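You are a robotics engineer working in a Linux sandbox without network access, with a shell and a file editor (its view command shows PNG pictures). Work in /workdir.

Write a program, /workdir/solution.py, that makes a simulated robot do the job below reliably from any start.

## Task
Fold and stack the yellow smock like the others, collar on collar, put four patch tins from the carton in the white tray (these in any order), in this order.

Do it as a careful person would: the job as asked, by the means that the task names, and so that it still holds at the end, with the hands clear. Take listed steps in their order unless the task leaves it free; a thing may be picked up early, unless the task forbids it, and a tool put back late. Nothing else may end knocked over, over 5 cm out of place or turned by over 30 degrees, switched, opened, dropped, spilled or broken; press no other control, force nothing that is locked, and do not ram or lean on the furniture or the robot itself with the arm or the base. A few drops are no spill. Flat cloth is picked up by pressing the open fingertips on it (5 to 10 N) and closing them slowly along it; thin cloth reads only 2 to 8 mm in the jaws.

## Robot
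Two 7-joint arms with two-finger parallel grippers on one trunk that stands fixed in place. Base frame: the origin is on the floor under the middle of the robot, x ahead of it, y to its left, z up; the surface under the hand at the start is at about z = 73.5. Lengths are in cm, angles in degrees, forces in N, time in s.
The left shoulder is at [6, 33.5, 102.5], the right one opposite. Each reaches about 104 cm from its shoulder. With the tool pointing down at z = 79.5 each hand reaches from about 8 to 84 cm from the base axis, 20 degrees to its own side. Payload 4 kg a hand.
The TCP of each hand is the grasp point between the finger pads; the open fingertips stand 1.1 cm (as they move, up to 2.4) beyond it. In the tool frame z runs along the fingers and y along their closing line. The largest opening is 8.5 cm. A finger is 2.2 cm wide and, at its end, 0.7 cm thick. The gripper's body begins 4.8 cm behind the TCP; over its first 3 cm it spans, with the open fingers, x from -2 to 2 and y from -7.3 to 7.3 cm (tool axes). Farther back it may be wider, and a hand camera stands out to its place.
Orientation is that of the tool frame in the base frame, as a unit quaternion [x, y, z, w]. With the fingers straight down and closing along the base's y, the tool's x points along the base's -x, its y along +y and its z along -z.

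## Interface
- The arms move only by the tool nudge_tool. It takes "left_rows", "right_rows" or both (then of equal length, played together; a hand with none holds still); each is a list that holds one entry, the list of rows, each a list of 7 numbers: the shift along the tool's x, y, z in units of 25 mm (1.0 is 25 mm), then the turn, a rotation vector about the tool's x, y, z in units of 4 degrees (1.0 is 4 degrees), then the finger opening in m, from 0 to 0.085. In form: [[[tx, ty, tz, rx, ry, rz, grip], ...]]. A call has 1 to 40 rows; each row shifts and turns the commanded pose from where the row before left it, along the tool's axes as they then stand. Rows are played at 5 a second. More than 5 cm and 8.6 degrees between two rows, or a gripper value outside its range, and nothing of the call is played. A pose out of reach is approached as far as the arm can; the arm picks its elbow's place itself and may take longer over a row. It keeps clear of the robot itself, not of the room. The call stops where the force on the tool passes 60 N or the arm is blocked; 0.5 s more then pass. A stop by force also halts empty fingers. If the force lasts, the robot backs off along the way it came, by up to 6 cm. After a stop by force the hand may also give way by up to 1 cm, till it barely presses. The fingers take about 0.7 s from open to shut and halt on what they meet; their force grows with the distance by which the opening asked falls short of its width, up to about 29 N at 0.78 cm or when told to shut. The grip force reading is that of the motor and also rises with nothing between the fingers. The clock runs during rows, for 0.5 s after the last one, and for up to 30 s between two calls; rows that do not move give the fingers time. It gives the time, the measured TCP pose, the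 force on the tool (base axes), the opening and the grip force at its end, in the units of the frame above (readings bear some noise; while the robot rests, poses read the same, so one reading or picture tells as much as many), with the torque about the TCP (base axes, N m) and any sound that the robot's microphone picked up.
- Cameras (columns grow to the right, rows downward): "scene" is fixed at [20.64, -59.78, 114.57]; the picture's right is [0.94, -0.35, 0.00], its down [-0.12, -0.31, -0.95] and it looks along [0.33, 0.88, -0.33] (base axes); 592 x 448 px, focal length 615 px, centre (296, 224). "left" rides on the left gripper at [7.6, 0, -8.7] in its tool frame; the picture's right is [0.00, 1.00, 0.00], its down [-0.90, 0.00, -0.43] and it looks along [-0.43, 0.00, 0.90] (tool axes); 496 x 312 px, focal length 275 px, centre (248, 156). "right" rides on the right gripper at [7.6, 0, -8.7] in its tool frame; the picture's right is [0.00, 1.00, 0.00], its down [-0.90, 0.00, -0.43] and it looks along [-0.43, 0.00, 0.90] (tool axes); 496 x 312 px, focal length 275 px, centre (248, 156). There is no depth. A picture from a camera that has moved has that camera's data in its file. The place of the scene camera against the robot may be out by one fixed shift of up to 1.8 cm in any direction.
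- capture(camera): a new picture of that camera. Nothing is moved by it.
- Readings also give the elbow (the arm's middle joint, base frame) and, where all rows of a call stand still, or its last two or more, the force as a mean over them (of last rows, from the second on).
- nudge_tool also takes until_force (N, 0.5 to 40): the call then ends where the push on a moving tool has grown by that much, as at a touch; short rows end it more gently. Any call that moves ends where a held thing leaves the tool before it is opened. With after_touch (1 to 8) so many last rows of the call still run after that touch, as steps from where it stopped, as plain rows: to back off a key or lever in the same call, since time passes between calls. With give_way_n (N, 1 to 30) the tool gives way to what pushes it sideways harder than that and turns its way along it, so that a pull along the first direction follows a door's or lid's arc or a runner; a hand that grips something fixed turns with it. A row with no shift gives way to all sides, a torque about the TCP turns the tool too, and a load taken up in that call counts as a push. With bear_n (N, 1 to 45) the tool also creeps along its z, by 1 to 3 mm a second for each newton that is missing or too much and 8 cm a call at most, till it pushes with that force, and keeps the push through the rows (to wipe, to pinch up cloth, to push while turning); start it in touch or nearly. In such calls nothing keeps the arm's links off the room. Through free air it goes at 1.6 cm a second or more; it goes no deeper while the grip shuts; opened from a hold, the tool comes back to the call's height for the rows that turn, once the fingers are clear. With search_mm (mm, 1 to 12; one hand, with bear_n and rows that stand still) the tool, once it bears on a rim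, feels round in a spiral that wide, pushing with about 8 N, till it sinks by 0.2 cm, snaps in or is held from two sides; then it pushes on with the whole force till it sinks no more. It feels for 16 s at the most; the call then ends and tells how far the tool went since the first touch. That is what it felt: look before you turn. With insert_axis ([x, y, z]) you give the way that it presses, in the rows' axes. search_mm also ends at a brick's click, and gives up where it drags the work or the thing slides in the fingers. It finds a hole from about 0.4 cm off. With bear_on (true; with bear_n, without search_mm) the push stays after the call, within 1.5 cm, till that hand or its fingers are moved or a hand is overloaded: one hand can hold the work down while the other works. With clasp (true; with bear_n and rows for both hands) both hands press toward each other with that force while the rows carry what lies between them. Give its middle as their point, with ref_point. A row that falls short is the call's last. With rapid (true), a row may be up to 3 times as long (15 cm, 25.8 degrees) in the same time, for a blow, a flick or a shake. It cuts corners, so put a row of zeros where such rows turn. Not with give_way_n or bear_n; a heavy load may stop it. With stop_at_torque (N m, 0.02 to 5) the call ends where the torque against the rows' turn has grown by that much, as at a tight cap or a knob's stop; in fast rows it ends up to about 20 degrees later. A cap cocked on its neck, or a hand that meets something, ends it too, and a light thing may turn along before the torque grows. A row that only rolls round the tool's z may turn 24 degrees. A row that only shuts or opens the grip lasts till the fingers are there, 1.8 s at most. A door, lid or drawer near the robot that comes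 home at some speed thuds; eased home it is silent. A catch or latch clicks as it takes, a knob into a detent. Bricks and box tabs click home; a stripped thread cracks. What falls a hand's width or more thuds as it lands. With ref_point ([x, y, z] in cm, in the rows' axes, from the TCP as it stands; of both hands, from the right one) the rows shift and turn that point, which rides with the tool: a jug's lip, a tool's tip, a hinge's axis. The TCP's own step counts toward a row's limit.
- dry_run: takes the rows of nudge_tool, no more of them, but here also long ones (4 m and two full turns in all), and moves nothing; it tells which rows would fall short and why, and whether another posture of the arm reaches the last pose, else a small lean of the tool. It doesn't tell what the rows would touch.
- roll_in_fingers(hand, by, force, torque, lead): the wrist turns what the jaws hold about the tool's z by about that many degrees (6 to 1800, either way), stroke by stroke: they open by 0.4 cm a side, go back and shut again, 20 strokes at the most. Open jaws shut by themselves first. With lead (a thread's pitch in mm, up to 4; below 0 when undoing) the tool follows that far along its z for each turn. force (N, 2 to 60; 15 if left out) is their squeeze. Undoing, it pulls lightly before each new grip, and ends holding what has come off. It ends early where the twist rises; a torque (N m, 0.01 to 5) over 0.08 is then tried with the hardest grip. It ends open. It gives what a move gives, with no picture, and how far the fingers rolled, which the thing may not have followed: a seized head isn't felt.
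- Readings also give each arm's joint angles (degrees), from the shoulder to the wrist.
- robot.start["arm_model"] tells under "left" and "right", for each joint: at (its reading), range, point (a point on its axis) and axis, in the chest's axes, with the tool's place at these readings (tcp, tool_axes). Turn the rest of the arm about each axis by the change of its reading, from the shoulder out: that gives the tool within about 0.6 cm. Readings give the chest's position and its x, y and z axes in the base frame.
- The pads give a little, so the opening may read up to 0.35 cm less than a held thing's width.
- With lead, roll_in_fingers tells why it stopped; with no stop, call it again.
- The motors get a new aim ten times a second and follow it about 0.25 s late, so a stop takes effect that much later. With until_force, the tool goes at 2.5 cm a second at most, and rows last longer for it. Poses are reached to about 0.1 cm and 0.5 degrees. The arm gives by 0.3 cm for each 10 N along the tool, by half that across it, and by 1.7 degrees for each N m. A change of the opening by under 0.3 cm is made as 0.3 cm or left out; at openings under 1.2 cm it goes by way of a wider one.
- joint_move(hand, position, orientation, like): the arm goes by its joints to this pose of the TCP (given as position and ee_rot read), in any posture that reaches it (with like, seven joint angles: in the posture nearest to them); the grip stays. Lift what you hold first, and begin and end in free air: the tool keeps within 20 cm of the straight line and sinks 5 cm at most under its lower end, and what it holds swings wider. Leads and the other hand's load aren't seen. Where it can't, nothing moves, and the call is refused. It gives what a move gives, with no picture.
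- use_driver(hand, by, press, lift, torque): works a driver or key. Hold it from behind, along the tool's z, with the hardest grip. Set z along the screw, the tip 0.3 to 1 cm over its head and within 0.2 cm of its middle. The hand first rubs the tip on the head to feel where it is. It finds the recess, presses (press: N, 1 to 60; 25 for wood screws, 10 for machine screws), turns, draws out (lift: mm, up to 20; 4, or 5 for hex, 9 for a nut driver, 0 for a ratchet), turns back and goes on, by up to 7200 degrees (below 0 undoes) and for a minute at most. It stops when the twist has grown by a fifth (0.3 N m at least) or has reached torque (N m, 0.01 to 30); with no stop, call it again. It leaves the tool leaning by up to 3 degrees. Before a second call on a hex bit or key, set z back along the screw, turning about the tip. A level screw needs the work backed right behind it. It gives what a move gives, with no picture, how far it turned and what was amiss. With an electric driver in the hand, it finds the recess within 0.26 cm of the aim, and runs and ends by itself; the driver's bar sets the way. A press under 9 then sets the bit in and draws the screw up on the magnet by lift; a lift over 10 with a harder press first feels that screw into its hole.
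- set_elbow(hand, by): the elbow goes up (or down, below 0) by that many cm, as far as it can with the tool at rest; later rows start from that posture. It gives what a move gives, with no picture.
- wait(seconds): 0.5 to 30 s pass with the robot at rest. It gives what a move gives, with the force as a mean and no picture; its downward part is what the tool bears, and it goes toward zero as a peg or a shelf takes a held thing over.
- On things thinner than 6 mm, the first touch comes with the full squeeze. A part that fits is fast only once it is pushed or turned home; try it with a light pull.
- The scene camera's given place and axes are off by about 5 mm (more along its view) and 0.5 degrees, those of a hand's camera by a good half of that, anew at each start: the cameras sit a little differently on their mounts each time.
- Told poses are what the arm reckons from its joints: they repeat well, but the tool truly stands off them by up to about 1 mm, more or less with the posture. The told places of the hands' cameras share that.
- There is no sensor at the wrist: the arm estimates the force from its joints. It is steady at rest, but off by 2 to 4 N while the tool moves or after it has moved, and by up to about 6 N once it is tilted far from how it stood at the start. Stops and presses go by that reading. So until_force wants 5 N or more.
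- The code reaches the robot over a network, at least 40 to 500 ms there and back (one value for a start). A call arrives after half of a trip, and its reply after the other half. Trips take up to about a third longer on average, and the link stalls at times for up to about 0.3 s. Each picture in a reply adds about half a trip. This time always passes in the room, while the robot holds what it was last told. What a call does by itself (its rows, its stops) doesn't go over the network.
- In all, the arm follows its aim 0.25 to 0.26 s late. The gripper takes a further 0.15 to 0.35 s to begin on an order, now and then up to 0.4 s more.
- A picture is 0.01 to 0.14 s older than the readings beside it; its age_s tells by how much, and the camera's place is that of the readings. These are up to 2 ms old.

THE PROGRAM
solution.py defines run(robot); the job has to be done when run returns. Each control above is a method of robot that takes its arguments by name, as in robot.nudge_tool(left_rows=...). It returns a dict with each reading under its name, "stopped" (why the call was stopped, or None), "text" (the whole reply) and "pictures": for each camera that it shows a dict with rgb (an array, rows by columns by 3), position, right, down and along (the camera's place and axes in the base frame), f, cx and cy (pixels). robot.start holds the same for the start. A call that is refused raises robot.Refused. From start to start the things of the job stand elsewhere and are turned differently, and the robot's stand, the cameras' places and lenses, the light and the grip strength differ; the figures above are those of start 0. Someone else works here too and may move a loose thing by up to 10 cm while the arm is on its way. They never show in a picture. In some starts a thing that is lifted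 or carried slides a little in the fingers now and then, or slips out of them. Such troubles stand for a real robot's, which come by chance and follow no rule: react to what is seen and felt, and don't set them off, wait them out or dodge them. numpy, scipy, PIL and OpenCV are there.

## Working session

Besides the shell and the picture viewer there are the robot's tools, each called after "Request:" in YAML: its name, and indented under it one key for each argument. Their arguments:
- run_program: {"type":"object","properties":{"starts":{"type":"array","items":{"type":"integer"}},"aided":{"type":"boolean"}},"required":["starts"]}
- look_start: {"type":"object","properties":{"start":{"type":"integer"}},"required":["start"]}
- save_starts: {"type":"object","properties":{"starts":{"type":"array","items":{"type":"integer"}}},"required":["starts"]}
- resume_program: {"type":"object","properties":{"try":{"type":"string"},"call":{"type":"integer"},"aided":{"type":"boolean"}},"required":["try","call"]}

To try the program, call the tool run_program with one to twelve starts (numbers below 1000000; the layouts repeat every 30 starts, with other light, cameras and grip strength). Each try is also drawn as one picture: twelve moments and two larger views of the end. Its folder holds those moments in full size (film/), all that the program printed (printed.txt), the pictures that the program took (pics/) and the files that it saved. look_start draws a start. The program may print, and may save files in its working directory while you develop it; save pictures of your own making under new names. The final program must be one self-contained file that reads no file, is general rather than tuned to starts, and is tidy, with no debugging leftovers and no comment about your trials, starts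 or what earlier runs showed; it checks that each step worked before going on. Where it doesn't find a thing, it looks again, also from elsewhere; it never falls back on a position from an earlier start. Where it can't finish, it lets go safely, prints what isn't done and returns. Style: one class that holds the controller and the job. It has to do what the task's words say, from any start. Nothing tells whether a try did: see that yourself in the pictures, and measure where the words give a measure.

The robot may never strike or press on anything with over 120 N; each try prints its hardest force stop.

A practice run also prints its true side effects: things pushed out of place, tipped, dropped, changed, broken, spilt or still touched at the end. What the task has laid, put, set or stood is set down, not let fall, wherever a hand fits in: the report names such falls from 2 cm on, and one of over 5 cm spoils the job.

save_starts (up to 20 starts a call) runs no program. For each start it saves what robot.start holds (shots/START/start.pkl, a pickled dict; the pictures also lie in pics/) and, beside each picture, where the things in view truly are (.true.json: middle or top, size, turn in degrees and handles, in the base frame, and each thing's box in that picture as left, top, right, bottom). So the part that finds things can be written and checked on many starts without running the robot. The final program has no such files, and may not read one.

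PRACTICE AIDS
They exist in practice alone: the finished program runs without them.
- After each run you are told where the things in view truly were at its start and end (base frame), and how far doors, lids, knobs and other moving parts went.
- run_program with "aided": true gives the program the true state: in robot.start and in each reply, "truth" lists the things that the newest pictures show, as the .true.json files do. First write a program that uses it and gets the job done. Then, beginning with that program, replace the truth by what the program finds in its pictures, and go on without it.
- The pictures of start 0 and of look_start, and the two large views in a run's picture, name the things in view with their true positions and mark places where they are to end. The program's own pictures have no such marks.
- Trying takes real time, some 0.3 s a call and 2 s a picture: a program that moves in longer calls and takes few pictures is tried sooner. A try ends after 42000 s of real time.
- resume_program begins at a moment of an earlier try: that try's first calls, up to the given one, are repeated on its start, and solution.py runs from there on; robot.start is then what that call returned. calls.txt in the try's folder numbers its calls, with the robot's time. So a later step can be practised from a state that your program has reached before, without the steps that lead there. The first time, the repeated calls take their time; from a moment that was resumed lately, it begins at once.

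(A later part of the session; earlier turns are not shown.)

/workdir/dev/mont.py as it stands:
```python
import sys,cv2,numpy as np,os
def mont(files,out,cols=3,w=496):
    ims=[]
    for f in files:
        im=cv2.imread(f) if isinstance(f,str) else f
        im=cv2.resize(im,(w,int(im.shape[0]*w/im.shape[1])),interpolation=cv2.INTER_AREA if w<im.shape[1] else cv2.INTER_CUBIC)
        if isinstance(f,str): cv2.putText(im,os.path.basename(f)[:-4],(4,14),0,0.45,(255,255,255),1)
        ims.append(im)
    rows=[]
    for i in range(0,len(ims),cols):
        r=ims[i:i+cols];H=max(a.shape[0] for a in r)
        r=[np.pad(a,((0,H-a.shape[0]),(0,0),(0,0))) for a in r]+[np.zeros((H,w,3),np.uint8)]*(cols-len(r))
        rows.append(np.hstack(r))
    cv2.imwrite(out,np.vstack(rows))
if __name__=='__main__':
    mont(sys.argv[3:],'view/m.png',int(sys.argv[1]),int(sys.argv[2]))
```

View /workdir/view/m.png

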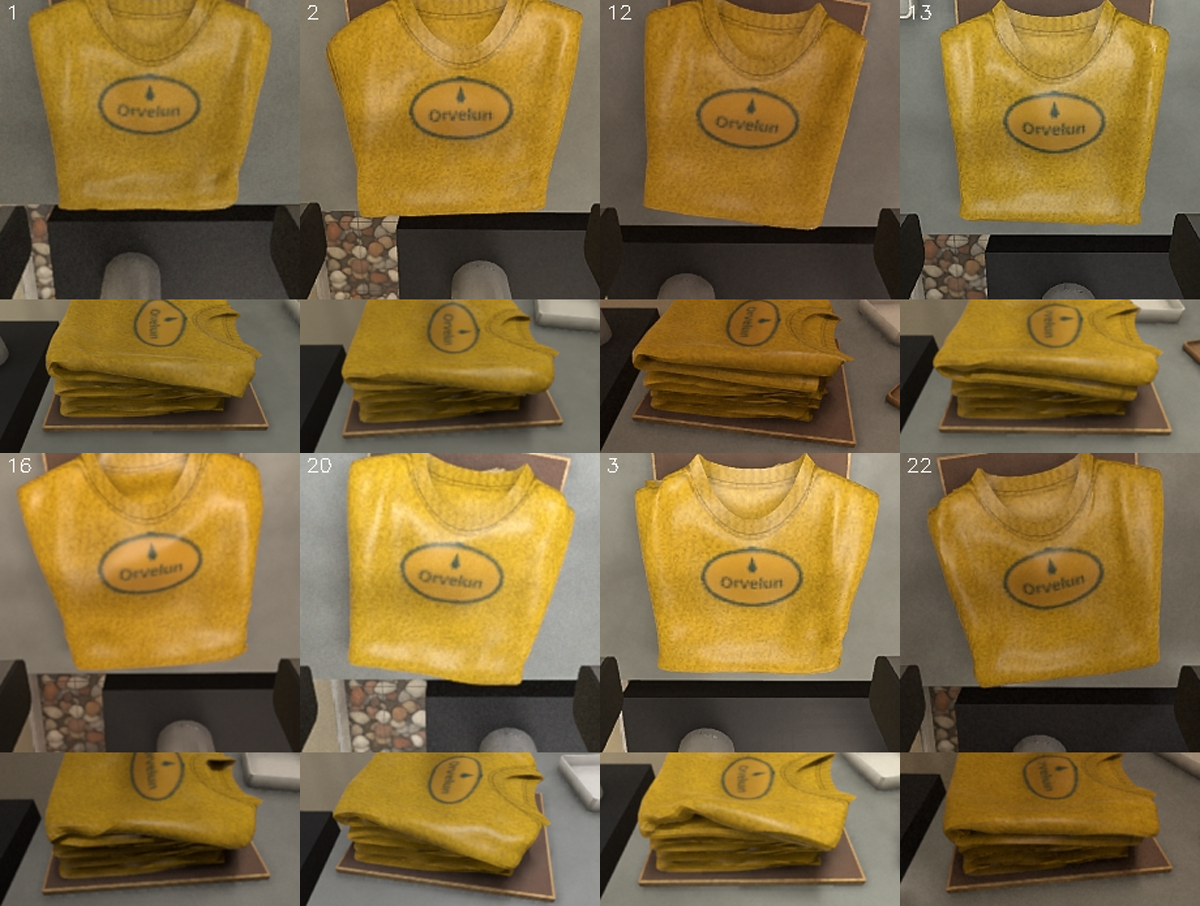

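```bash
cd /workdir; cat dev/main.py
```

```text
"""Fold the smock, stack it on its pile, then move four tins from the carton to the tray."""
import math

import cv2
import numpy as np
from scipy import ndimage
from scipy.optimize import least_squares, minimize
from scipy.spatial import cKDTree
from scipy.spatial.transform import Rotation as Rot

HANDS = ("left", "right")
SIDE = {"left": 1, "right": -1}
TABLE = 73.5
WIDE = 8.5
WRIST = 31.0
FLOOR = TABLE + 0.4
TIN_RADIUS, TIN_HEIGHT = 2.5, 2.6
TRAY_INSIDE, TRAY_TOP = np.array([8.1, 7.1]), TABLE + 3

# The table is mapped from above on a grid of CELL cm.
CELL = 0.25
GRID = np.dstack(np.meshgrid(np.arange(12, 100, CELL), np.arange(-65, 85, CELL), indexing="ij"))


class Failure(Exception):
    """A step could not be done."""


def unit(angle):
    return np.array([math.cos(math.radians(angle)), math.sin(math.radians(angle))])


def heading(vector):
    return math.degrees(math.atan2(vector[1], vector[0]))


def wrap(angle):
    return (angle + 180) % 360 - 180


def lean(angle, toward):
    """The rotation that swings downward fingertips by an angle toward a heading."""
    return Rot.from_rotvec(np.r_[unit(toward - 90), 0] * math.radians(angle))


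def tool(yaw, angle=0.0, toward=0.0):
    """Fingers down, closing across the heading yaw, and leaning if asked."""
    return lean(angle, toward) * Rot.from_euler("z", yaw, degrees=True) * Rot.from_quat([0, 1, 0, 0])


def tip_length(opening):
    """How far the fingertips stand beyond the TCP."""
    return math.sqrt(32.66 - (opening / 2 - 0.55) ** 2) - 3.29


def tips_at(xy, z, rot, opening=0.6):
    """TCP position that has the fingertips over xy with their lowest corner at z."""
    axes = rot.as_matrix()
    corner = abs(axes[2, 0]) * 1.1 + abs(axes[2, 1]) * (opening / 2 + 0.7)
    return np.array([xy[0], xy[1], z + corner]) - axes[:, 2] * tip_length(opening)


class Frame:
    """A place and heading on the table: u runs along the heading, v to its left."""

    def __init__(self, origin, angle):
        self.origin, self.angle = np.array(origin, float), float(angle)
        self.axes = np.array([unit(angle), unit(angle + 90)])

    def world(self, uv):
        return self.origin + np.asarray(uv) @ self.axes

    def local(self, xy):
        return (np.asarray(xy) - self.origin) @ self.axes.T


class Job:
    def __init__(self, robot):
        self.robot = robot
        self.state = robot.start
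        self.model = robot.start["arm_model"]
        self.chest = np.array(robot.start["chest position"])
        self.grip = {hand: WIDE for hand in HANDS}

    # ---------------------------------------------------------------- arms

    def position(self, hand):
        return np.array(self.state[hand + "_position"])

    def rotation(self, hand):
        return Rot.from_quat(self.state[hand + "_ee_rot"])

    def tips(self, hand):
        """Where the shut fingertips would be, as pose() takes them."""
        return self.position(hand) - tips_at([0, 0], 0, self.rotation(hand))

    def forward(self, hand, joints):
        """TCP, tool axes, and a point and the axis of each joint, at these joint angles."""
        model = self.model[hand]
        turn, shift, points, axes = np.eye(3), self.chest.copy(), [], []
        steps = Rot.from_rotvec(np.array(model["axis"]) * np.radians(joints - model["at"])[:, None]).as_matrix()
        for point, axis, step in zip(np.array(model["point"]), np.array(model["axis"]), steps):
            points.append(turn @ point + shift)
            axes.append(turn @ axis)
            shift, turn = shift + turn @ (point - step @ point), turn @ step
        return turn @ model["tcp"] + shift, turn @ np.array(model["tool_axes"]).T, np.array(points), np.array(axes)

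    def posture(self, hand, position, rot, swing=0.0):
        """Joint angles for a pose, the elbow up and swung outward by swing; and what they miss it by."""
        low, high = np.array(self.model[hand]["range"]).T + [[3], [-3]]
        bearing = heading(position[:2] - self.model[hand]["point"][1][:2])
        roll = wrap(SIDE[hand] * (bearing - heading(rot.apply([1, 0, 0]))))
        joints = np.array([-SIDE[hand] * bearing - swing, 35, -1.5 * swing, 80, 0, 60, np.clip(roll, -165, 165)])
        ease = np.array([0.05, 1, 1, 1, 1, 1, 1])
        for _ in range(80):
            tcp, axes, points, spins = self.forward(hand, joints)
            miss = np.r_[position - tcp, 30 * (rot * Rot.from_matrix(axes).inv()).as_rotvec()]
            if np.abs(miss).max() < 0.03:
                break
            slope = np.vstack([np.cross(spins, tcp - points).T, 30 * spins.T]) * ease
            change = ease * np.degrees(slope.T @ np.linalg.solve(slope @ slope.T + 4 * np.eye(6), miss))
            joints = np.clip(joints + change * min(1, 15 / np.abs(change).max()), low, high)
        return joints, np.abs(miss).max()

    def pose(self, hand, tips, rot, toward=None):
        """The pose that has the shut fingertips at a place, leaning further only as the arm's reach needs."""
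        shoulder = self.chest + self.model[hand]["point"][1]
        toward = heading(tips - shoulder) if toward is None else toward
        for angle in sorted(range(-55, 56), key=abs):
            leaning = lean(angle, toward) * rot
            position = tips_at(tips, tips[2], leaning)
            if 29 <= np.linalg.norm(position - leaning.apply([0, 0, WRIST]) - shoulder) <= 71:
                return position, leaning
        raise Failure("a place is out of the %s hand's reach" % hand)

    def jump(self, hand, position, rot, swing=0.0):
        """Go to a pose by the joints, which also settles the arm's posture."""
        position = np.array(position, float)
        joints, _ = self.posture(hand, position, rot, swing)
        self.state = self.robot.joint_move(hand=hand, position=position.tolist(),
                                           orientation=rot.as_quat().tolist(), like=joints.tolist())

    def rows(self, ways, step, turn):
        """Rows that take the hands together through waypoints (position, rotation, opening; None keeps)."""
        now = {hand: (self.position(hand), self.rotation(hand), self.grip[hand]) for hand in ways}
        rows = {hand: [] for hand in ways}
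        for goals in zip(*ways.values()):
            legs, count = {}, 1
            for hand, goal in zip(ways, goals):
                (p0, r0, _), goal = now[hand], tuple(goal) + (None,) * (3 - len(goal))
                now[hand] = p1, r1, opening = tuple(old if new is None else new for old, new in zip(now[hand], goal))
                legs[hand] = shift, spin, _, _ = np.subtract(p1, p0), (r0.inv() * r1).as_rotvec(), r0, opening
                count = max(count, math.ceil(np.linalg.norm(shift) / step - 0.01),
                            math.ceil(math.degrees(np.linalg.norm(spin)) / turn))
            for hand, (shift, spin, r0, opening) in legs.items():
                for i in range(count):
                    along = (r0 * Rot.from_rotvec(spin * i / count)).inv().apply(shift / count)
                    rows[hand].append(np.r_[along / 2.5, np.degrees(spin) / count / 4, opening / 100].tolist())
        return rows

    def move(self, ways, step=4.5, turn=8.0, **options):
        """Play waypoints; tells whether the hands got to the last one."""
        rows = self.rows(ways, step, turn)
        for first in range(0, len(next(iter(rows.values()))), 40):
            part = {hand + "_rows": [rows[hand][first:first + 40]] for hand in rows}
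            self.state = self.robot.nudge_tool(**part, **options)
            for hand in rows:
                self.grip[hand] = round(part[hand + "_rows"][0][-1][6] * 100, 3)
            if self.state["stopped"] or "out of reach" in self.state["text"]:
                return False
        return True

    # ---------------------------------------------------------------- seeing

    def picture(self, camera):
        return self.robot.capture(camera=camera)["pictures"][camera]

    @staticmethod
    def balanced(picture):
        """The picture's colours with the grey table made neutral."""
        rgb = cv2.GaussianBlur(picture["rgb"].astype(np.float32), (0, 0), 0.7) + 3
        plain = (rgb.min(2) > 0.7 * rgb.max(2)) & (rgb.max(2) > 55)
        if plain.mean() < 0.02:
            return rgb
        return rgb / np.median((rgb / rgb.mean(2, keepdims=True))[plain], axis=0)

    @staticmethod
    def unhidden(picture):
        """The part of a hand camera's picture that the open fingers leave free."""
        free = np.ones(picture["rgb"].shape[:2], np.float32)
        finger = np.array([[-0.325, 0.15], [-0.43, 0.15], [-0.58, 0.24], [-0.75, 0.42], [-1, 0.48], [-1, 0.7],
                           [-0.43, 0.7], [-0.325, 0.33]])
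        for side in (1, -1):
            corners = finger * [side, 1] * picture["f"] + [picture["cx"], picture["cy"]]
            cv2.fillPoly(free, [corners.round().astype(np.int32)], 0)
        return free

    def top_view(self, pictures, z):
        """Colours of the plane at height z on the grid, each cell from the picture that sees it most steeply."""
        colours, best = np.ones(GRID.shape[:2] + (3,), np.float32), np.zeros(GRID.shape[:2])
        for picture in pictures:
            ray = np.dstack([GRID, np.full(GRID.shape[:2], z)]) - picture["position"]
            depth = np.maximum(ray @ picture["along"], 1e-3)
            col, row = ((picture[middle] - 0.5 + picture["f"] * (ray @ picture[axis]) / depth).astype(np.float32)
                        for middle, axis in (("cx", "right"), ("cy", "down")))
            seen = cv2.remap(self.unhidden(picture), col, row, cv2.INTER_LINEAR) > 0.99
            steep = seen * -ray[..., 2] / np.linalg.norm(ray, axis=2)
            better = steep > best
            colours[better] = cv2.remap(self.balanced(picture), col, row, cv2.INTER_LINEAR)[better]
            best = np.maximum(best, steep)
        return colours, best > 0

    @staticmethod
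    def yellow(colours):
        red, green, blue = np.moveaxis(colours, -1, 0)
        return (green - blue > 0.25 * red) & (green - blue > 0.55 * (red - blue)) & (red > 0.9 * green)

    def cloths(self, pictures, z):
        """Masks of the yellow cloths on the plane at z, largest first, and of what is in sight."""
        colours, seen = self.top_view(pictures, z)
        mask = ndimage.binary_fill_holes(ndimage.binary_closing(self.yellow(colours), iterations=2))
        labels, count = ndimage.label(ndimage.binary_opening(mask, iterations=2))
        parts = [labels == i for i in range(1, count + 1)]
        return sorted((p for p in parts if p.sum() * CELL ** 2 > 150), key=np.sum, reverse=True), seen

    @staticmethod
    def outline(mask):
        contours, _ = cv2.findContours(mask.astype(np.uint8), cv2.RETR_EXTERNAL, cv2.CHAIN_APPROX_NONE)
        cols, rows = max(contours, key=len)[:, 0].T
        return ndimage.gaussian_filter1d(GRID[rows, cols], 1.5, axis=0, mode="wrap")

    def mirror_frame(self, mask, angles):
        """The cloth's axis of symmetry, sought among these headings."""
        edge, middle = self.outline(mask), GRID[mask].mean(0)
        tree = cKDTree(edge)

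        def frame(fit):
            return Frame(middle + unit(fit[0] + 90) * fit[1], fit[0])

        def gaps(fit):
            return tree.query(frame(fit).world(frame(fit).local(edge[::2]) * [1, -1]))[0]
< truncated lines 266-361 >
...ilure("no open smock in sight")
        frame = self.mirror_frame(parts[0], range(0, 180, 2))
        cells = frame.local(GRID[parts[0]])
        if cells[np.abs(cells[:, 1]) > 0.9 * cells[:, 1].max(), 0].mean() < 0:
            frame, cells = Frame(frame.origin, wrap(frame.angle + 180)), -cells
        self.smock = Frame(frame.world([self.span(cells, 0, -12, 12)[0], 0]), frame.angle)
        self.body = self.smock.local(GRID[parts[0]])
        self.shape = self.smock.local(self.outline(parts[0]))
        self.length = self.body[:, 0].max()
        self.sleeve, self.hem = self.body[:, 1].max(), self.span(self.body, 1, 2, 8)[1]

    def measure_pile(self, pictures, near):
        """The top garment of the pile; its frame runs from the middle of its fold to the collar."""
        parts, _ = self.cloths(pictures, self.pile_top - 0.5)
        parts = [p for p in parts if np.linalg.norm(GRID[p].mean(0) - near) < 18]
        if not parts:
            raise Failure("no pile in sight")
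        mask = parts[-1]
        middle, _, angle = cv2.minAreaRect(GRID[mask].astype(np.float32))

        def fullness(frame):
            along, across = frame.local(GRID[mask]).T
            return (along > along.max() - 2).sum() / np.ptp(across)

        frame = min((Frame(middle, angle + quarter) for quarter in (0, 90, 180, 270)), key=fullness)
        cells = frame.local(GRID[mask])
        fold, (right, left) = self.span(cells, 0, -8, 8)[0], self.span(cells, 1, -8, 6)
        self.pile = Frame(frame.world([fold, (left + right) / 2]), wrap(frame.angle))
        self.pile_size = np.array([cells[:, 0].max() - fold, left - right]) + CELL

    def find_pile(self, pictures):
        colours, _ = self.top_view(pictures, TABLE + 0.6)
        apart = cKDTree(self.smock.world(self.body[::7])).query(GRID, distance_upper_bound=4)[0] > 3
        depth = ndimage.distance_transform_edt(ndimage.binary_fill_holes(self.yellow(colours)) & apart) * CELL
        if depth.max() < 7:
            raise Failure("no pile in sight")
        x, y = middle = GRID[depth > depth.max() - 1.5].mean(0)
        views = [self.look("left", x + 10, y + side, 110) for side in (9, -11)]
        rays = [self.logo(view, middle, TABLE + 6) for view in views]
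        self.pile_top = TABLE + 7
        if all(ray is not None for ray in rays):
            reach = np.linalg.lstsq(np.c_[rays[0], -rays[1]], views[1]["position"] - views[0]["position"])[0]
            self.pile_top = views[0]["position"][2] + reach[0] * rays[0][2]
            middle = (views[0]["position"] + reach[0] * rays[0])[:2]
        self.measure_pile([self.look("left", middle[0] + 4, middle[1] - 5, 113)], middle)

    def survey(self):
        """Bring both arms into their working posture, then find and measure the smock and its pile."""
        self.move({hand: [(np.r_[self.position(hand)[:2], 108],)] for hand in HANDS})
        self.jump("left", (42, 36, 112), tool(180, 5))
        self.jump("right", (40, -12, 110), tool(180, 5))
        self.measure_smock(self.look_at_smock(-12))
        y = self.smock.world([self.length / 2, 0])[1]
        if abs(y + 12) > 3:
            self.measure_smock(self.look_at_smock(y))
        self.find_pile([self.picture("left")])

    def track_smock(self, guess, kept):
        """Look at the smock again and fit the part of its outline that is still unfolded; gives its cells."""
        middle = guess.world([self.length / 2, 0])
        self.move({hand: [(*self.pose(hand, self.tips(hand) + [0, 0, 8], self.rotation(hand)), WIDE)] for hand in HANDS})
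        self.move({"left": [(np.r_[self.pile.world([16, 0]), 113], tool(180, 5))],
                   "right": [self.pose("right", np.array([60, middle[1], 107.6]), tool(180, 22))]})
        parts, _ = self.cloths(self.look_at_smock(middle[1]), TABLE + 0.8)
        parts = [p for p in parts if np.linalg.norm(GRID[p].mean(0) - middle) < 18]
        if not parts:
            raise Failure("the smock is not in sight")
        tree, points = cKDTree(self.outline(parts[0])), self.shape[kept]
        fits = [least_squares(lambda fit: tree.query(Frame(fit[:2], fit[2]).world(points))[0],
                              np.r_[guess.world([0, off]), guess.angle], loss="soft_l1", f_scale=0.3)
                for off in (-4, 0, 4)]
        best = min(fits, key=lambda fit: fit.cost)
        self.smock, self.misfit = Frame(best.x[:2], best.x[2]), best.fun.mean()
        return self.smock.local(GRID[parts[0]])

    # ---------------------------------------------------------------- cloth

    def pinch(self, spots, rots, surface, opening=4.0, force=7):
        """Press the open fingertips of both hands on the cloth and close them along it."""
        def above(height):
            return {hand: [(tips_at(spots[hand], surface + height, rots[hand], opening), rots[hand], opening)]
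                    for hand in spots}

        self.move(above(1.3))
        self.move(above(-0.6), step=0.5, until_force=5)
        self.move({hand: [(None, None, opening / 2), (None, None, 0)] for hand in spots}, bear_n=force)

    def carry(self, rots, stations, step=2.5):
        """Take the held cloth through stations: (turn since the pinch, each hand's fingertips)."""
        return self.move({hand: [self.pose(hand, tips[hand], Rot.from_euler("z", turn, degrees=True) * rots[hand])
                                 for turn, tips in stations] for hand in HANDS}, step=step)

    def release(self, away, opening=3.0, rise=4.0):
        self.move({hand: [(None, None, opening), self.pose(hand, self.tips(hand) + np.r_[away, rise], self.rotation(hand))]
                   for hand in HANDS})

    def fold_side(self, side, v, drag, goal=None):
        """Lift the crease at v till the side hangs from it, then draw it down outward so that the side goes under.

        The smock is dragged outward by drag. With a goal, it is lifted whole, turned round and laid there.
        """
        start = self.smock
        laid = goal or Frame(start.world([0, side * drag]), start.angle)
        shoulder = self.span(self.body, 0, side * v - 0.5, side * v + 0.5)[1]
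        ends = {"left": np.array([2.5, side * v]), "right": np.array([shoulder - 2.8, side * v])}
        spots = {hand: start.world(ends[hand]) for hand in HANDS}
        far = max(HANDS, key=lambda hand: spots[hand][0])
        ahead = heading(spots[far] - sum(spots.values()) / 2)
        rots = {"left": tool(180 + start.angle), "right": tool(180 + ahead)}
        rots[far] = lean(15, ahead) * rots[far]
        rots = {hand: self.pose(hand, np.r_[spots[hand], TABLE], rots[hand], ahead)[1] for hand in HANDS}

        def station(frame, out, sleeve_height, hem_height=None):
            heights = {"left": hem_height or sleeve_height, "right": sleeve_height}
            return frame.angle - start.angle, {hand: np.r_[frame.world(ends[hand] + [0, side * out]), TABLE + heights[hand]]
                                               for hand in HANDS}

        lay = [station(laid, out - drag, *heights) for out, *heights in self.path(self.sleeve - v, self.hem - v, drag)]
        rightmost = min(tips["right"][1] for _, tips in lay)
        swing = {"left": 0, "right": float(np.clip(-2 * (rightmost + 6), 0, 32))}
        for hand in ("right", "left"):
            self.jump(hand, *self.pose(hand, np.r_[spots[hand], TABLE + 14], rots[hand]), swing[hand])
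        self.pinch(spots, rots, TABLE + 0.2)
        way = [station(start, -1, 3)]
        if goal:
            middle, hang = sum(ends.values()) / 2, self.sleeve + v
            first = np.array([45, start.world(middle - [0, side * 12])[1]])
            last = np.array([43, laid.world(middle - [0, side * (hang + drag)])[1]])
            for part in np.linspace(0, 1, 9):
                turned = Frame([0, 0], start.angle + (laid.angle - start.angle) % 360 * part)
                way.append(station(Frame(first + (last - first) * part - turned.world(middle), turned.angle), 0, hang + 2.5))
            self.carry(rots, way, 4)
            way = [station(laid, -out * hang - drag, height * hang) for out, height in ((0.82, 0.9), (0.55, 0.72), (0.42, 0.6))]
        self.carry(rots, way + lay[:1], 3)
        self.peek()
        self.carry(rots, lay[1:])
        self.release(side * laid.axes[1] * 2)
        return Frame(laid.world([0, side * 1.5]), laid.angle)

    def stack(self, cells):
        """Lift the strip by its middle, so that it hangs in half, and draw it down onto the pile."""
        pile = self.pile
        (hem, chest) = (np.array([u + 4, np.mean(self.span(cells, 1, u, u + 8))]) for u in (3, 30))
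        frame = Frame(self.smock.world(hem - (chest - hem) * hem[0] / (chest - hem)[0]), self.smock.angle + heading(chest - hem))
        u = self.length - self.pile_size[0] - self.LONGER
        right, left = self.span(frame.local(self.smock.world(cells)), 1, u - 4, u + 4)
        across = {"left": left - self.INSET, "right": right + self.INSET}
        spots = {hand: frame.world([u, across[hand]]) for hand in HANDS}
        rots = {"left": tool(frame.angle - 90, 12, frame.angle - 90), "right": tool(frame.angle - 90, 18, frame.angle + 90)}
        rots = {hand: self.pose(hand, np.r_[spots[hand], TABLE], rots[hand], frame.angle - 90)[1] for hand in HANDS}
        for hand in ("right", "left"):
            self.jump(hand, *self.pose(hand, np.r_[spots[hand], TABLE + 14], rots[hand]))
        self.pinch(spots, rots, TABLE + 0.6, self.BITE, self.FORCE)
        self.note("held", [self.state[h + "_opening"] for h in HANDS])
        ridge = self.BITE / 2 - 0.3
        hang = u - ridge

        def lifted(height):
            return 0, {hand: np.r_[spots[hand], height] for hand in HANDS}

        def over(along, height):
            return pile.angle - frame.angle, {hand: np.r_[pile.world([along, across[hand]]), self.pile_top + height]
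                                              for hand in HANDS}

        self.carry(rots, [lifted(TABLE + 8), lifted(self.pile_top + hang), over(37, hang + 0.5), over(32, hang - 2)], 3.3)
        self.peek()
        self.carry(rots, [over(24, hang - 3), over(16, hang - 6), over(ridge + 6.5, 9.5), over(ridge + 2, 4.5), over(ridge - 0.2, 2.2)])
        self.release(-pile.axes[0] * 1.5, 4.0, 6.0)

    # ---------------------------------------------------------------- tins

    @staticmethod
    def in_tray(tin, tray):
        return bool((np.abs(tray.local(tin)) < TRAY_INSIDE - TIN_RADIUS + 0.7).all())

    @staticmethod
    def room(middle, yaw, opening, others, tray=None):
        """The least gap that a held tin and the fingers keep from other tins and from the tray's walls."""
        corners = Frame(middle, yaw).world([[u, side * (opening / 2 + out)] for u in (-1.7, 0, 1.1)
                                            for side in (1, -1) for out in (0, 1.1)])
        gaps = [9.0]
        for other in others:
            gaps += [np.linalg.norm(middle - other) - 2 * TIN_RADIUS, np.linalg.norm(corners - other, axis=1).min() - TIN_RADIUS]
        if tray:
            gaps += [(TRAY_INSIDE - np.abs(tray.local(middle))).min() - TIN_RADIUS, (TRAY_INSIDE - np.abs(tray.local(corners))).min()]
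        return min(gaps)

    def yaws(self, place):
        """Headings in which the left hand can lean out over a place."""
        return heading(place - self.model["left"]["point"][1][:2]) + np.arange(-50, 51, 5)

    def free_place(self, tray, others):
        """Where in the tray the next tin goes, as far into a corner as leaves room, and the hand's heading there."""
        spots = [tray.world([u, v]) for u in np.arange(-4.8, 4.9, 0.3) for v in np.arange(-3.9, 4, 0.3)]
        spots = [spot for spot in spots if all(np.linalg.norm(spot - other) > 2 * TIN_RADIUS + 0.3 for other in others)]

        def merit(choice):
            return min(self.room(*choice, 5.6, others, tray), 0.7) * 10 + np.abs(tray.local(choice[0])).prod() ** 0.5

        if not spots:
            raise Failure("no room in the tray")
        return max(((spot, yaw) for spot in spots for yaw in self.yaws(tray.origin)[::2]), key=merit)

    def holds_tin(self):
        return abs(self.state["left_opening"] - 2 * TIN_RADIUS + 0.1) < 0.45

    def move_tin(self, tin, others, tray):
        """Take one tin to the tray, low over the table; tells whether it was set down there."""
        def at(place, yaw, z, opening):
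            rot = tool(180 + yaw, 20, yaw)
            return tips_at(place, z, rot, 2 * TIN_RADIUS) - np.r_[unit(yaw) * 0.2, 0], rot, opening

        low, clear = FLOOR + 0.6, FLOOR + 4.2
        place, place_yaw = self.free_place(tray, others)
        yaw = max(self.yaws(tin), key=lambda yaw: min(self.room(tin, yaw, 7.0, others), 2.0) - abs(yaw - self.yaws(tin).mean()) / 200)
        self.move({"left": [at(tin, yaw, FLOOR + 11, WIDE)]})
        seen = [spot for spot in self.find_tins([self.picture("left")]) if np.linalg.norm(spot - tin) < 1.5]
        if not seen:
            return False
        tin = seen[0]
        self.move({"left": [at(tin, yaw, clear, 7.0)]})
        if self.move({"left": [at(tin, yaw, low, 7.0)]}, step=0.8, until_force=8):
            self.move({"left": [(None, None, 4.3), (None, None, 4.3)]})
        if self.holds_tin():
            self.move({"left": [at(tin, yaw, clear, 4.3), at(place, place_yaw, clear, 4.3)]}, step=2.5)
        held = self.holds_tin()
        if held:
            self.move({"left": [at(place, place_yaw, low - 0.1, 4.3)]}, step=0.6, until_force=6)
            self.move({"left": [(None, None, 5.7), (None, None, 5.7)]})
        self.move({"left": [(self.position("left") + [0, 0, 7],)]}, step=2.5)
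        return held

    def fill_tray(self):
        self.move({"right": [(self.position("right") + [0, -6, 6],), ((38, -25, 105), tool(180, 5), WIDE)]})
        y = 38
        for _ in range(9):
            pictures = [self.look("left", 65, y, 104)]
            tins, tray = self.find_tins(pictures), self.find_tray(pictures)
            if tray is None or len(tins) < 4:
                pictures += [self.look("left", x, y, 108) for x, y in ((62, 58), (66, 22))]
                tins, tray = self.find_tins(pictures), self.find_tray(pictures)
            if tray is None:
                raise Failure("no tray in sight")
            waiting = [tin for tin in tins if not self.in_tray(tin, tray)]
            self.note("tray", tray.origin.round(1), round(tray.angle), "in", [tray.local(t).round(1).tolist() for t in tins if self.in_tray(t, tray)], len(waiting))
            if len(tins) - len(waiting) >= 4:
                return
            if not waiting:
                raise Failure("too few tins in sight")
            tin = min(waiting, key=lambda tin: np.linalg.norm(tin - tray.origin))
            y = (tray.origin[1] * 2 + min(tin[1] for tin in waiting)) / 3
            self.move_tin(tin, [other for other in tins if other is not tin], tray)
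        raise Failure("not all tins are in the tray")
```

```bash
cd /workdir/dev; cat dbg.py; echo ------; cat h3.py; echo ------; cat mk.sh; echo -----; cat ends.py; ls . ../runs | head -100
```

```text
import time, pickle
class Dbg(Job):
    LIFT = [(-1, 3), (-16, 19)]
    LAY = [(-10, 13), (-3, 3.5)]
    PACE = 2.5
    BITE = 4.5

    def move(self, ways, **kw):
        t, c = time.time(), self.state["clock"]
        ok = super().move(ways, **kw)
        L = self.state
        self.log(f"[{L['clock']:.1f} +{L['clock']-c:.1f}s real {time.time()-t:.0f}]", *[f"{h[0]}{np.round(L[h+'_position'],1).tolist()} F{L[h+'_contact_force']} o{L[h+'_opening']} J{np.round(L[h+'_joint angles']).astype(int).tolist()}" for h in ways])
        if not ok and "until_force" not in kw:
            print("SHORT", L["clock"], L["stopped"], *[l[:230] for l in L["text"].split("\n") if "reach" in l])
        return ok

    def jump(self, hand, *a, **k):
        c = self.state["clock"]
        super().jump(hand, *a, **k)
        self.log("jump", hand, round(self.state["clock"] - c, 1), self.state[hand + "_joint angles"], self.state["stopped"])

    def note(self, *a):
        self.log('NOTE', *a)

    def log(self, *a):
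        with open("log.txt", "a") as f:
            print(*a, file=f)

    def picture(self, cam):
        r = self.robot.capture(camera=cam)
        t = r.get("truth") or []
        for x in (t["things"] if isinstance(t, dict) else t):
            if x["name"] == "yellow rain smock":
                self.true = x
        return r["pictures"][cam]

    def tell(self, tag):
        x = getattr(self, "true", None)
        if x:
            c = self.smock.local(np.array(x["own_corners"] + [x["neck"]])[:, :2])
            self.note(tag, "TRUE", np.round(c, 1).tolist(), "top", x["top_z"])

    def peek(self):
        self.picture("scene")
        self.log("peek", self.state["clock"], getattr(self, "true", None))

def which(robot, table):
    key = np.array(robot.start["pictures"]["scene"]["position"])
    return min(table, key=lambda k: np.linalg.norm(KEYS[k] - key))
------
def pathD(S, H, d):
    return [(-S - 7, S + 1.5, H + 4.5), (4 - S, S - 3, H + 1.5), (d / 2 - 4, 8, min(H - 2.3, 5.5)), (d - 2, 3.3, 2.6), (d, 0.9, 0.9)]
def pathE(S, H, d):
    return [(-S - 6, S + 1.2, (S + 1.2) * .8), (4 - S, S - 3.8, (S - 3.8) * .75), (d / 2 - 6, 8.5, 6.2), (d - 3, 4, 3), (d, 0.9, 0.9)]
#        path  W    d1 d2 bite inset force
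VAR = {1: (pathD, 21.8, 6, 2, 8, 4.5, 7), 2: (pathE, 21.8, 6, 2, 8, 4.5, 7), 12: (pathD, 21.8, 7, 4, 8.5, 4, 10), 13: (pathE, 22.4, 7, 4, 7, 4, 7),
       16: (pathD, 21.2, 6, 1, 8.5, 5, 7), 20: (pathE, 21.2, 6, 3, 7, 4.5, 10), 3: (pathD, 21.8, 3, 3, 8, 4, 7), 8: (pathE, 21.8, 3, 2, 8, 4.5, 10),
       22: (pathD, 22.4, 5, 4, 8.5, 4.5, 7), 24: (pathE, 21.8, 5, 4, 7, 5, 7)}
def run(robot):
    j = Dbg(robot)
    j.path, W, d1, d2, j.BITE, j.INSET, j.FORCE = VAR[which(robot, VAR)]
    j.LONGER = 1.1
    j.survey()
    j.note("pile", j.pile.origin.round(1), round(j.pile.angle), j.pile_size.round(1), round(j.pile_top, 1))
    side, goal, v = 1, None, W / 2 - (d2 + 1) / 2 + 0.2
    if abs(j.smock.angle) > 90:
        side, goal = -1, Frame([25.5, max(-33, j.smock.world([25, 0])[1] - 20) + v], 0)
    g = j.fold_side(side, v, d1, goal)
    cells = j.track_smock(g, side * j.shape[:, 1] < v - 3)
    e = [j.span(cells * [1, side], 1, a, a + 8)[1] for a in (2, 18, 34)]
    j.note("fold1 v", round(v, 1), "edge", np.round(e, 1), "shift", g.local(j.smock.origin).round(1), round(wrap(j.smock.angle - g.angle), 1), "fit", round(j.misfit, 2)); j.tell("f1")
    d2 = float(np.clip(W - 2 * np.mean(e) - 1, 0, 6))
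    g = j.fold_side(-side, W / 2 + 0.1, d2)
    cells = j.track_smock(g, np.abs(j.shape[:, 1]) < 8)
    e = np.array([j.span(cells, 1, a, a + 8) for a in (2, 18, 34)])
    j.note("fold2 W", W, "d", round(d2, 1), "edges", e.round(1).tolist(), "shift", g.local(j.smock.origin).round(1), round(wrap(j.smock.angle - g.angle), 1), "fit", round(j.misfit, 2)); j.tell("f2")
    j.measure_pile([j.picture("left")], j.pile.world([12, 0]))
    j.stack(cells)
    c = j.pile.world([12, 0])
    j.move({"left": [(j.position("left") + [0, 0, 8],), ((c[0] + 5, c[1] + 12, 110), tool(225, 5), WIDE)], "right": [(j.position("right") + [0, 0, 8],), ((45, c[1] - 35, 100), tool(270, 10, 90), WIDE)]})
    pic = j.look("left", c[0] + 4, c[1], 113)
    cells = j.pile.local(GRID[[p for p in j.cloths([pic], j.pile_top + 1)[0] if np.linalg.norm(GRID[p].mean(0) - c) < 12][0]])
    j.note("packet u", cells[:, 0].min().round(1), cells[:, 0].max().round(1), "v", np.round([j.span(cells, 1, a, a + 3) for a in (1, 9, 17)], 1).tolist(), "max", cells[:, 1].min().round(1), cells[:, 1].max().round(1))
    j.move({"right": [((c[0], c[1] - 27, 88), tool(270, 65, 90))]})
    j.picture("right"); j.picture("scene")
    j.smock = j.pile; j.tell("end")
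    j.fill_tray()
------
#!/bin/bash
cd /workdir
python3 - <<'P' > dev/keys.py
import pickle,glob
print("KEYS =",{int(f.split('/')[1]):pickle.load(open(f,'rb'))['pictures']['scene']['position'].tolist() for f in glob.glob('shots/*/start.pkl')})
P
sed '/^def run(robot)/,$d' dev/main.py | cat - dev/dbg.py dev/keys.py $1 > solution.py
python3 -c "import solution"
-----
import cv2,glob,numpy as np,sys,json
sys.path.insert(0,'dev')
from mont import mont
run=sys.argv[1];A=[];B=[]
for s in sys.argv[2:]:
    d=f'runs/{run}_start{s}/pics/';sc=sorted(glob.glob(d+'*_scene.png'))[-1][-13:-10]
    l=[f for f in sorted(glob.glob(d+'*_left.png')) if f[-12:-9]<sc][-1];r=[f for f in sorted(glob.glob(d+'*_right.png')) if f[-13:-10]<sc][-1]
    im=cv2.imread(l)[40:270,133:363].copy();cv2.putText(im,str(s),(4,14),0,.5,(255,255,255))
    b=cv2.resize(cv2.imread(r)[10:190,73:423],(230,118),interpolation=cv2.INTER_AREA)
    A.append(np.vstack([im,b]))
mont(A,'view/m.png',min(len(A),5 if len(A)>8 else 4),300)
.:
am.py
base.py
dbg.py
e1.py
e2.py
e3.py
ends.py
ext.py
fake.py
h0.py
h1.py
h2.py
h3.py
keys.py
kin.py
lay.pkl
main.py
main_009.py
mk.sh
mont.py
summ.py
summ.txt
t_clear.py
t_col.py
t_fake.py
t_kin.py
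t_pile.py
t_tins.py
top.py

../runs:
002_start1
004_start0
005_start1
006_start1
006_start2
006_start25
007_start12
007_start2
007_start25
007_start8
008_start1
008_start12
008_start13
008_start16
008_start2
008_start25
008_start26
008_start7
009_start1
009_start12
009_start13
009_start16
009_start18
009_start2
009_start22
009_start25
009_start26
009_start27
009_start3
009_start8
010_start1
010_start12
010_start13
010_start16
010_start2
010_start20
010_start22
010_start24
010_start3
010_start8
```

```bash
cd /workdir; sed -n 255,370p dev/main.py
```

```text
    def logo(self, picture, near, z):
        """Direction in which the camera sees the middle of the dark oval nearest to a place, or None."""
        rgb = self.balanced(picture)
        cloth = self.yellow(rgb)
        inside = ndimage.binary_fill_holes(ndimage.binary_closing(cloth, iterations=3))
        red = rgb[..., 0]
        ink = inside & (red < 0.75 * cv2.medianBlur(np.clip(red, 0, 255).astype(np.uint8), 21))
        ovals = ndimage.binary_opening(ndimage.binary_fill_holes(ndimage.binary_dilation(ink)), iterations=6)
        labels, count = ndimage.label(ovals)
        found = []
        for i in range(1, count + 1):
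            rays = self.rays(picture, *np.nonzero(labels == i))
            spots = picture["position"][:2] + rays[:, :2] * (z - picture["position"][2]) / rays[:, 2:]
            area = cv2.contourArea(cv2.convexHull(spots.astype(np.float32)))
            if 30 < area < 140:
                found.append(cv2.fitEllipse(cv2.convexHull(spots.astype(np.float32)))[0])
        found = [spot for spot in found if np.linalg.norm(np.subtract(spot, near)) < 12]
        return np.r_[found[0], z] - picture["position"] if len(found) == 1 else None

    @staticmethod
    def rays(picture, rows, cols):
        return (picture["along"] + np.outer(cols + 0.5 - picture["cx"], picture["right"]) / picture["f"]
                + np.outer(rows + 0.5 - picture["cy"], picture["down"]) / picture["f"])

    def find_tins(self, pictures):
        """Middles of the teal lids in sight."""
        red, green, blue = np.moveaxis(self.top_view(pictures, FLOOR + TIN_HEIGHT - 0.2)[0], -1, 0)
        teal = ((green > 1.15 * red) & (green > 0.85 * blue)).astype(np.float32)
        radius = np.hypot(*np.mgrid[-14:15, -14:15]) * CELL - TIN_RADIUS
        lid, around = (radius > -0.9) & (radius < 0), (radius > 0.2) & (radius < 0.8)
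        score = cv2.GaussianBlur(cv2.filter2D(teal, -1, lid / lid.sum() - around / around.sum()), (0, 0), 1)
        labels, count = ndimage.label((score > 0.4) & (score > ndimage.maximum_filter(score, 21) - 0.08))
        return [GRID[labels == i].mean(0) for i in range(1, count + 1)]

    def find_tray(self, pictures):
        """The frame of the tray, found by its rim, which is whiter than the table on all four sides; or None."""
        colours, seen = self.top_view(pictures, TRAY_TOP)
        light = np.log(np.where(seen, colours[..., 2], np.median(colours[seen, 2]))).astype(np.float32)
        run = np.linspace(-0.8, 0.8, 14)
        sides = np.array([np.roll(np.c_[np.full(14, sign), run], axis, 1) for axis in (0, 1) for sign in (1, -1)])
        rim = sides * (TRAY_INSIDE + 0.2)
        outside = rim + np.trunc(sides) * 0.9

        def contrast(origins, angle):
            def level(points):
                cells = (origins[:, None, None] + points @ Frame([0, 0], angle).axes - GRID[0, 0]) / CELL
                return ndimage.map_coordinates(light, np.moveaxis(cells, -1, 0), order=1, mode="nearest")

            steps = np.clip(level(rim) - level(outside), -0.5, 0.5).mean(2)
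            return (steps.min(1) + steps.mean(1)) / 2

        white = light > cv2.blur(light, (101, 101)) + 0.12
        middles = GRID[::3, ::3][(cv2.blur(white.astype(np.float32), (49, 49)) > 0.3)[::3, ::3]]
        middles = middles[np.argsort(-ndimage.map_coordinates(cv2.blur(light, (57, 57)), ((middles - GRID[0, 0]) / CELL).T,
                                                              order=0))[:2500]]
        if not len(middles):
            return None
        scores = np.array([contrast(middles, angle) for angle in range(0, 180, 5)])
        turn, index = np.unravel_index(scores.argmax(), scores.shape)
        fits = []
        for angle in (5 * turn, 5 * turn + 90):
            near = middles[index] + np.mgrid[-1.5:1.6:0.25, -1.5:1.6:0.25].reshape(2, -1).T
            first = np.r_[near[contrast(near, angle).argmax()], angle]
            fits.append(minimize(lambda fit: -contrast(fit[None, :2], fit[2])[0], first, method="Nelder-Mead",
                                 options={"initial_simplex": first + np.r_[[[0, 0, 0]], np.diag([0.4, 0.4, 3])]}))
        best = min(fits, key=lambda fit: fit.fun)
        return Frame(best.x[:2], best.x[2]) if best.fun < -0.25 else None

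    def look(self, hand, x, y, z=110.0):
        """A picture from straight above a place."""
        rot = tool(180, np.interp(x, [40, 60], [5, 22]))
        self.move({hand: [(*self.pose(hand, np.array([x, y, z - 2.4]), rot), WIDE)]})
        return self.picture(hand)

    def look_at_smock(self, y):
        xs = (40, 60) if self.position("right")[0] < 50 else (60, 40)
        return [self.look("right", x, y) for x in xs]

    def measure_smock(self, pictures):
        """Learn the outline of the smock as it lies open; its frame runs from the hem's middle to the collar."""
        parts, _ = self.cloths(pictures, TABLE + 0.6)
        if not parts or parts[0].sum() * CELL ** 2 < 1200:
            raise Failure("no open smock in sight")
        frame = self.mirror_frame(parts[0], range(0, 180, 2))
        cells = frame.local(GRID[parts[0]])
        if cells[np.abs(cells[:, 1]) > 0.9 * cells[:, 1].max(), 0].mean() < 0:
            frame, cells = Frame(frame.origin, wrap(frame.angle + 180)), -cells
        self.smock = Frame(frame.world([self.span(cells, 0, -12, 12)[0], 0]), frame.angle)
        self.body = self.smock.local(GRID[parts[0]])
        self.shape = self.smock.local(self.outline(parts[0]))
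        self.length = self.body[:, 0].max()
        self.sleeve, self.hem = self.body[:, 1].max(), self.span(self.body, 1, 2, 8)[1]

    def measure_pile(self, pictures, near):
        """The top garment of the pile; its frame runs from the middle of its fold to the collar."""
        parts, _ = self.cloths(pictures, self.pile_top - 0.5)
        parts = [p for p in parts if np.linalg.norm(GRID[p].mean(0) - near) < 18]
        if not parts:
            raise Failure("no pile in sight")
        mask = parts[-1]
        middle, _, angle = cv2.minAreaRect(GRID[mask].astype(np.float32))

        def fullness(frame):
            along, across = frame.local(GRID[mask]).T
            return (along > along.max() - 2).sum() / np.ptp(across)

        frame = min((Frame(middle, angle + quarter) for quarter in (0, 90, 180, 270)), key=fullness)
        cells = frame.local(GRID[mask])
        fold, (right, left) = self.span(cells, 0, -8, 8)[0], self.span(cells, 1, -8, 6)
        self.pile = Frame(frame.world([fold, (left + right) / 2]), wrap(frame.angle))
        self.pile_size = np.array([cells[:, 0].max() - fold, left - right]) + CELL

    def find_pile(self, pictures):
        colours, _ = self.top_view(pictures, TABLE + 0.6)
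        apart = cKDTree(self.smock.world(self.body[::7])).query(GRID, distance_upper_bound=4)[0] > 3
        depth = ndimage.distance_transform_edt(ndimage.binary_fill_holes(self.yellow(colours)) & apart) * CELL
```

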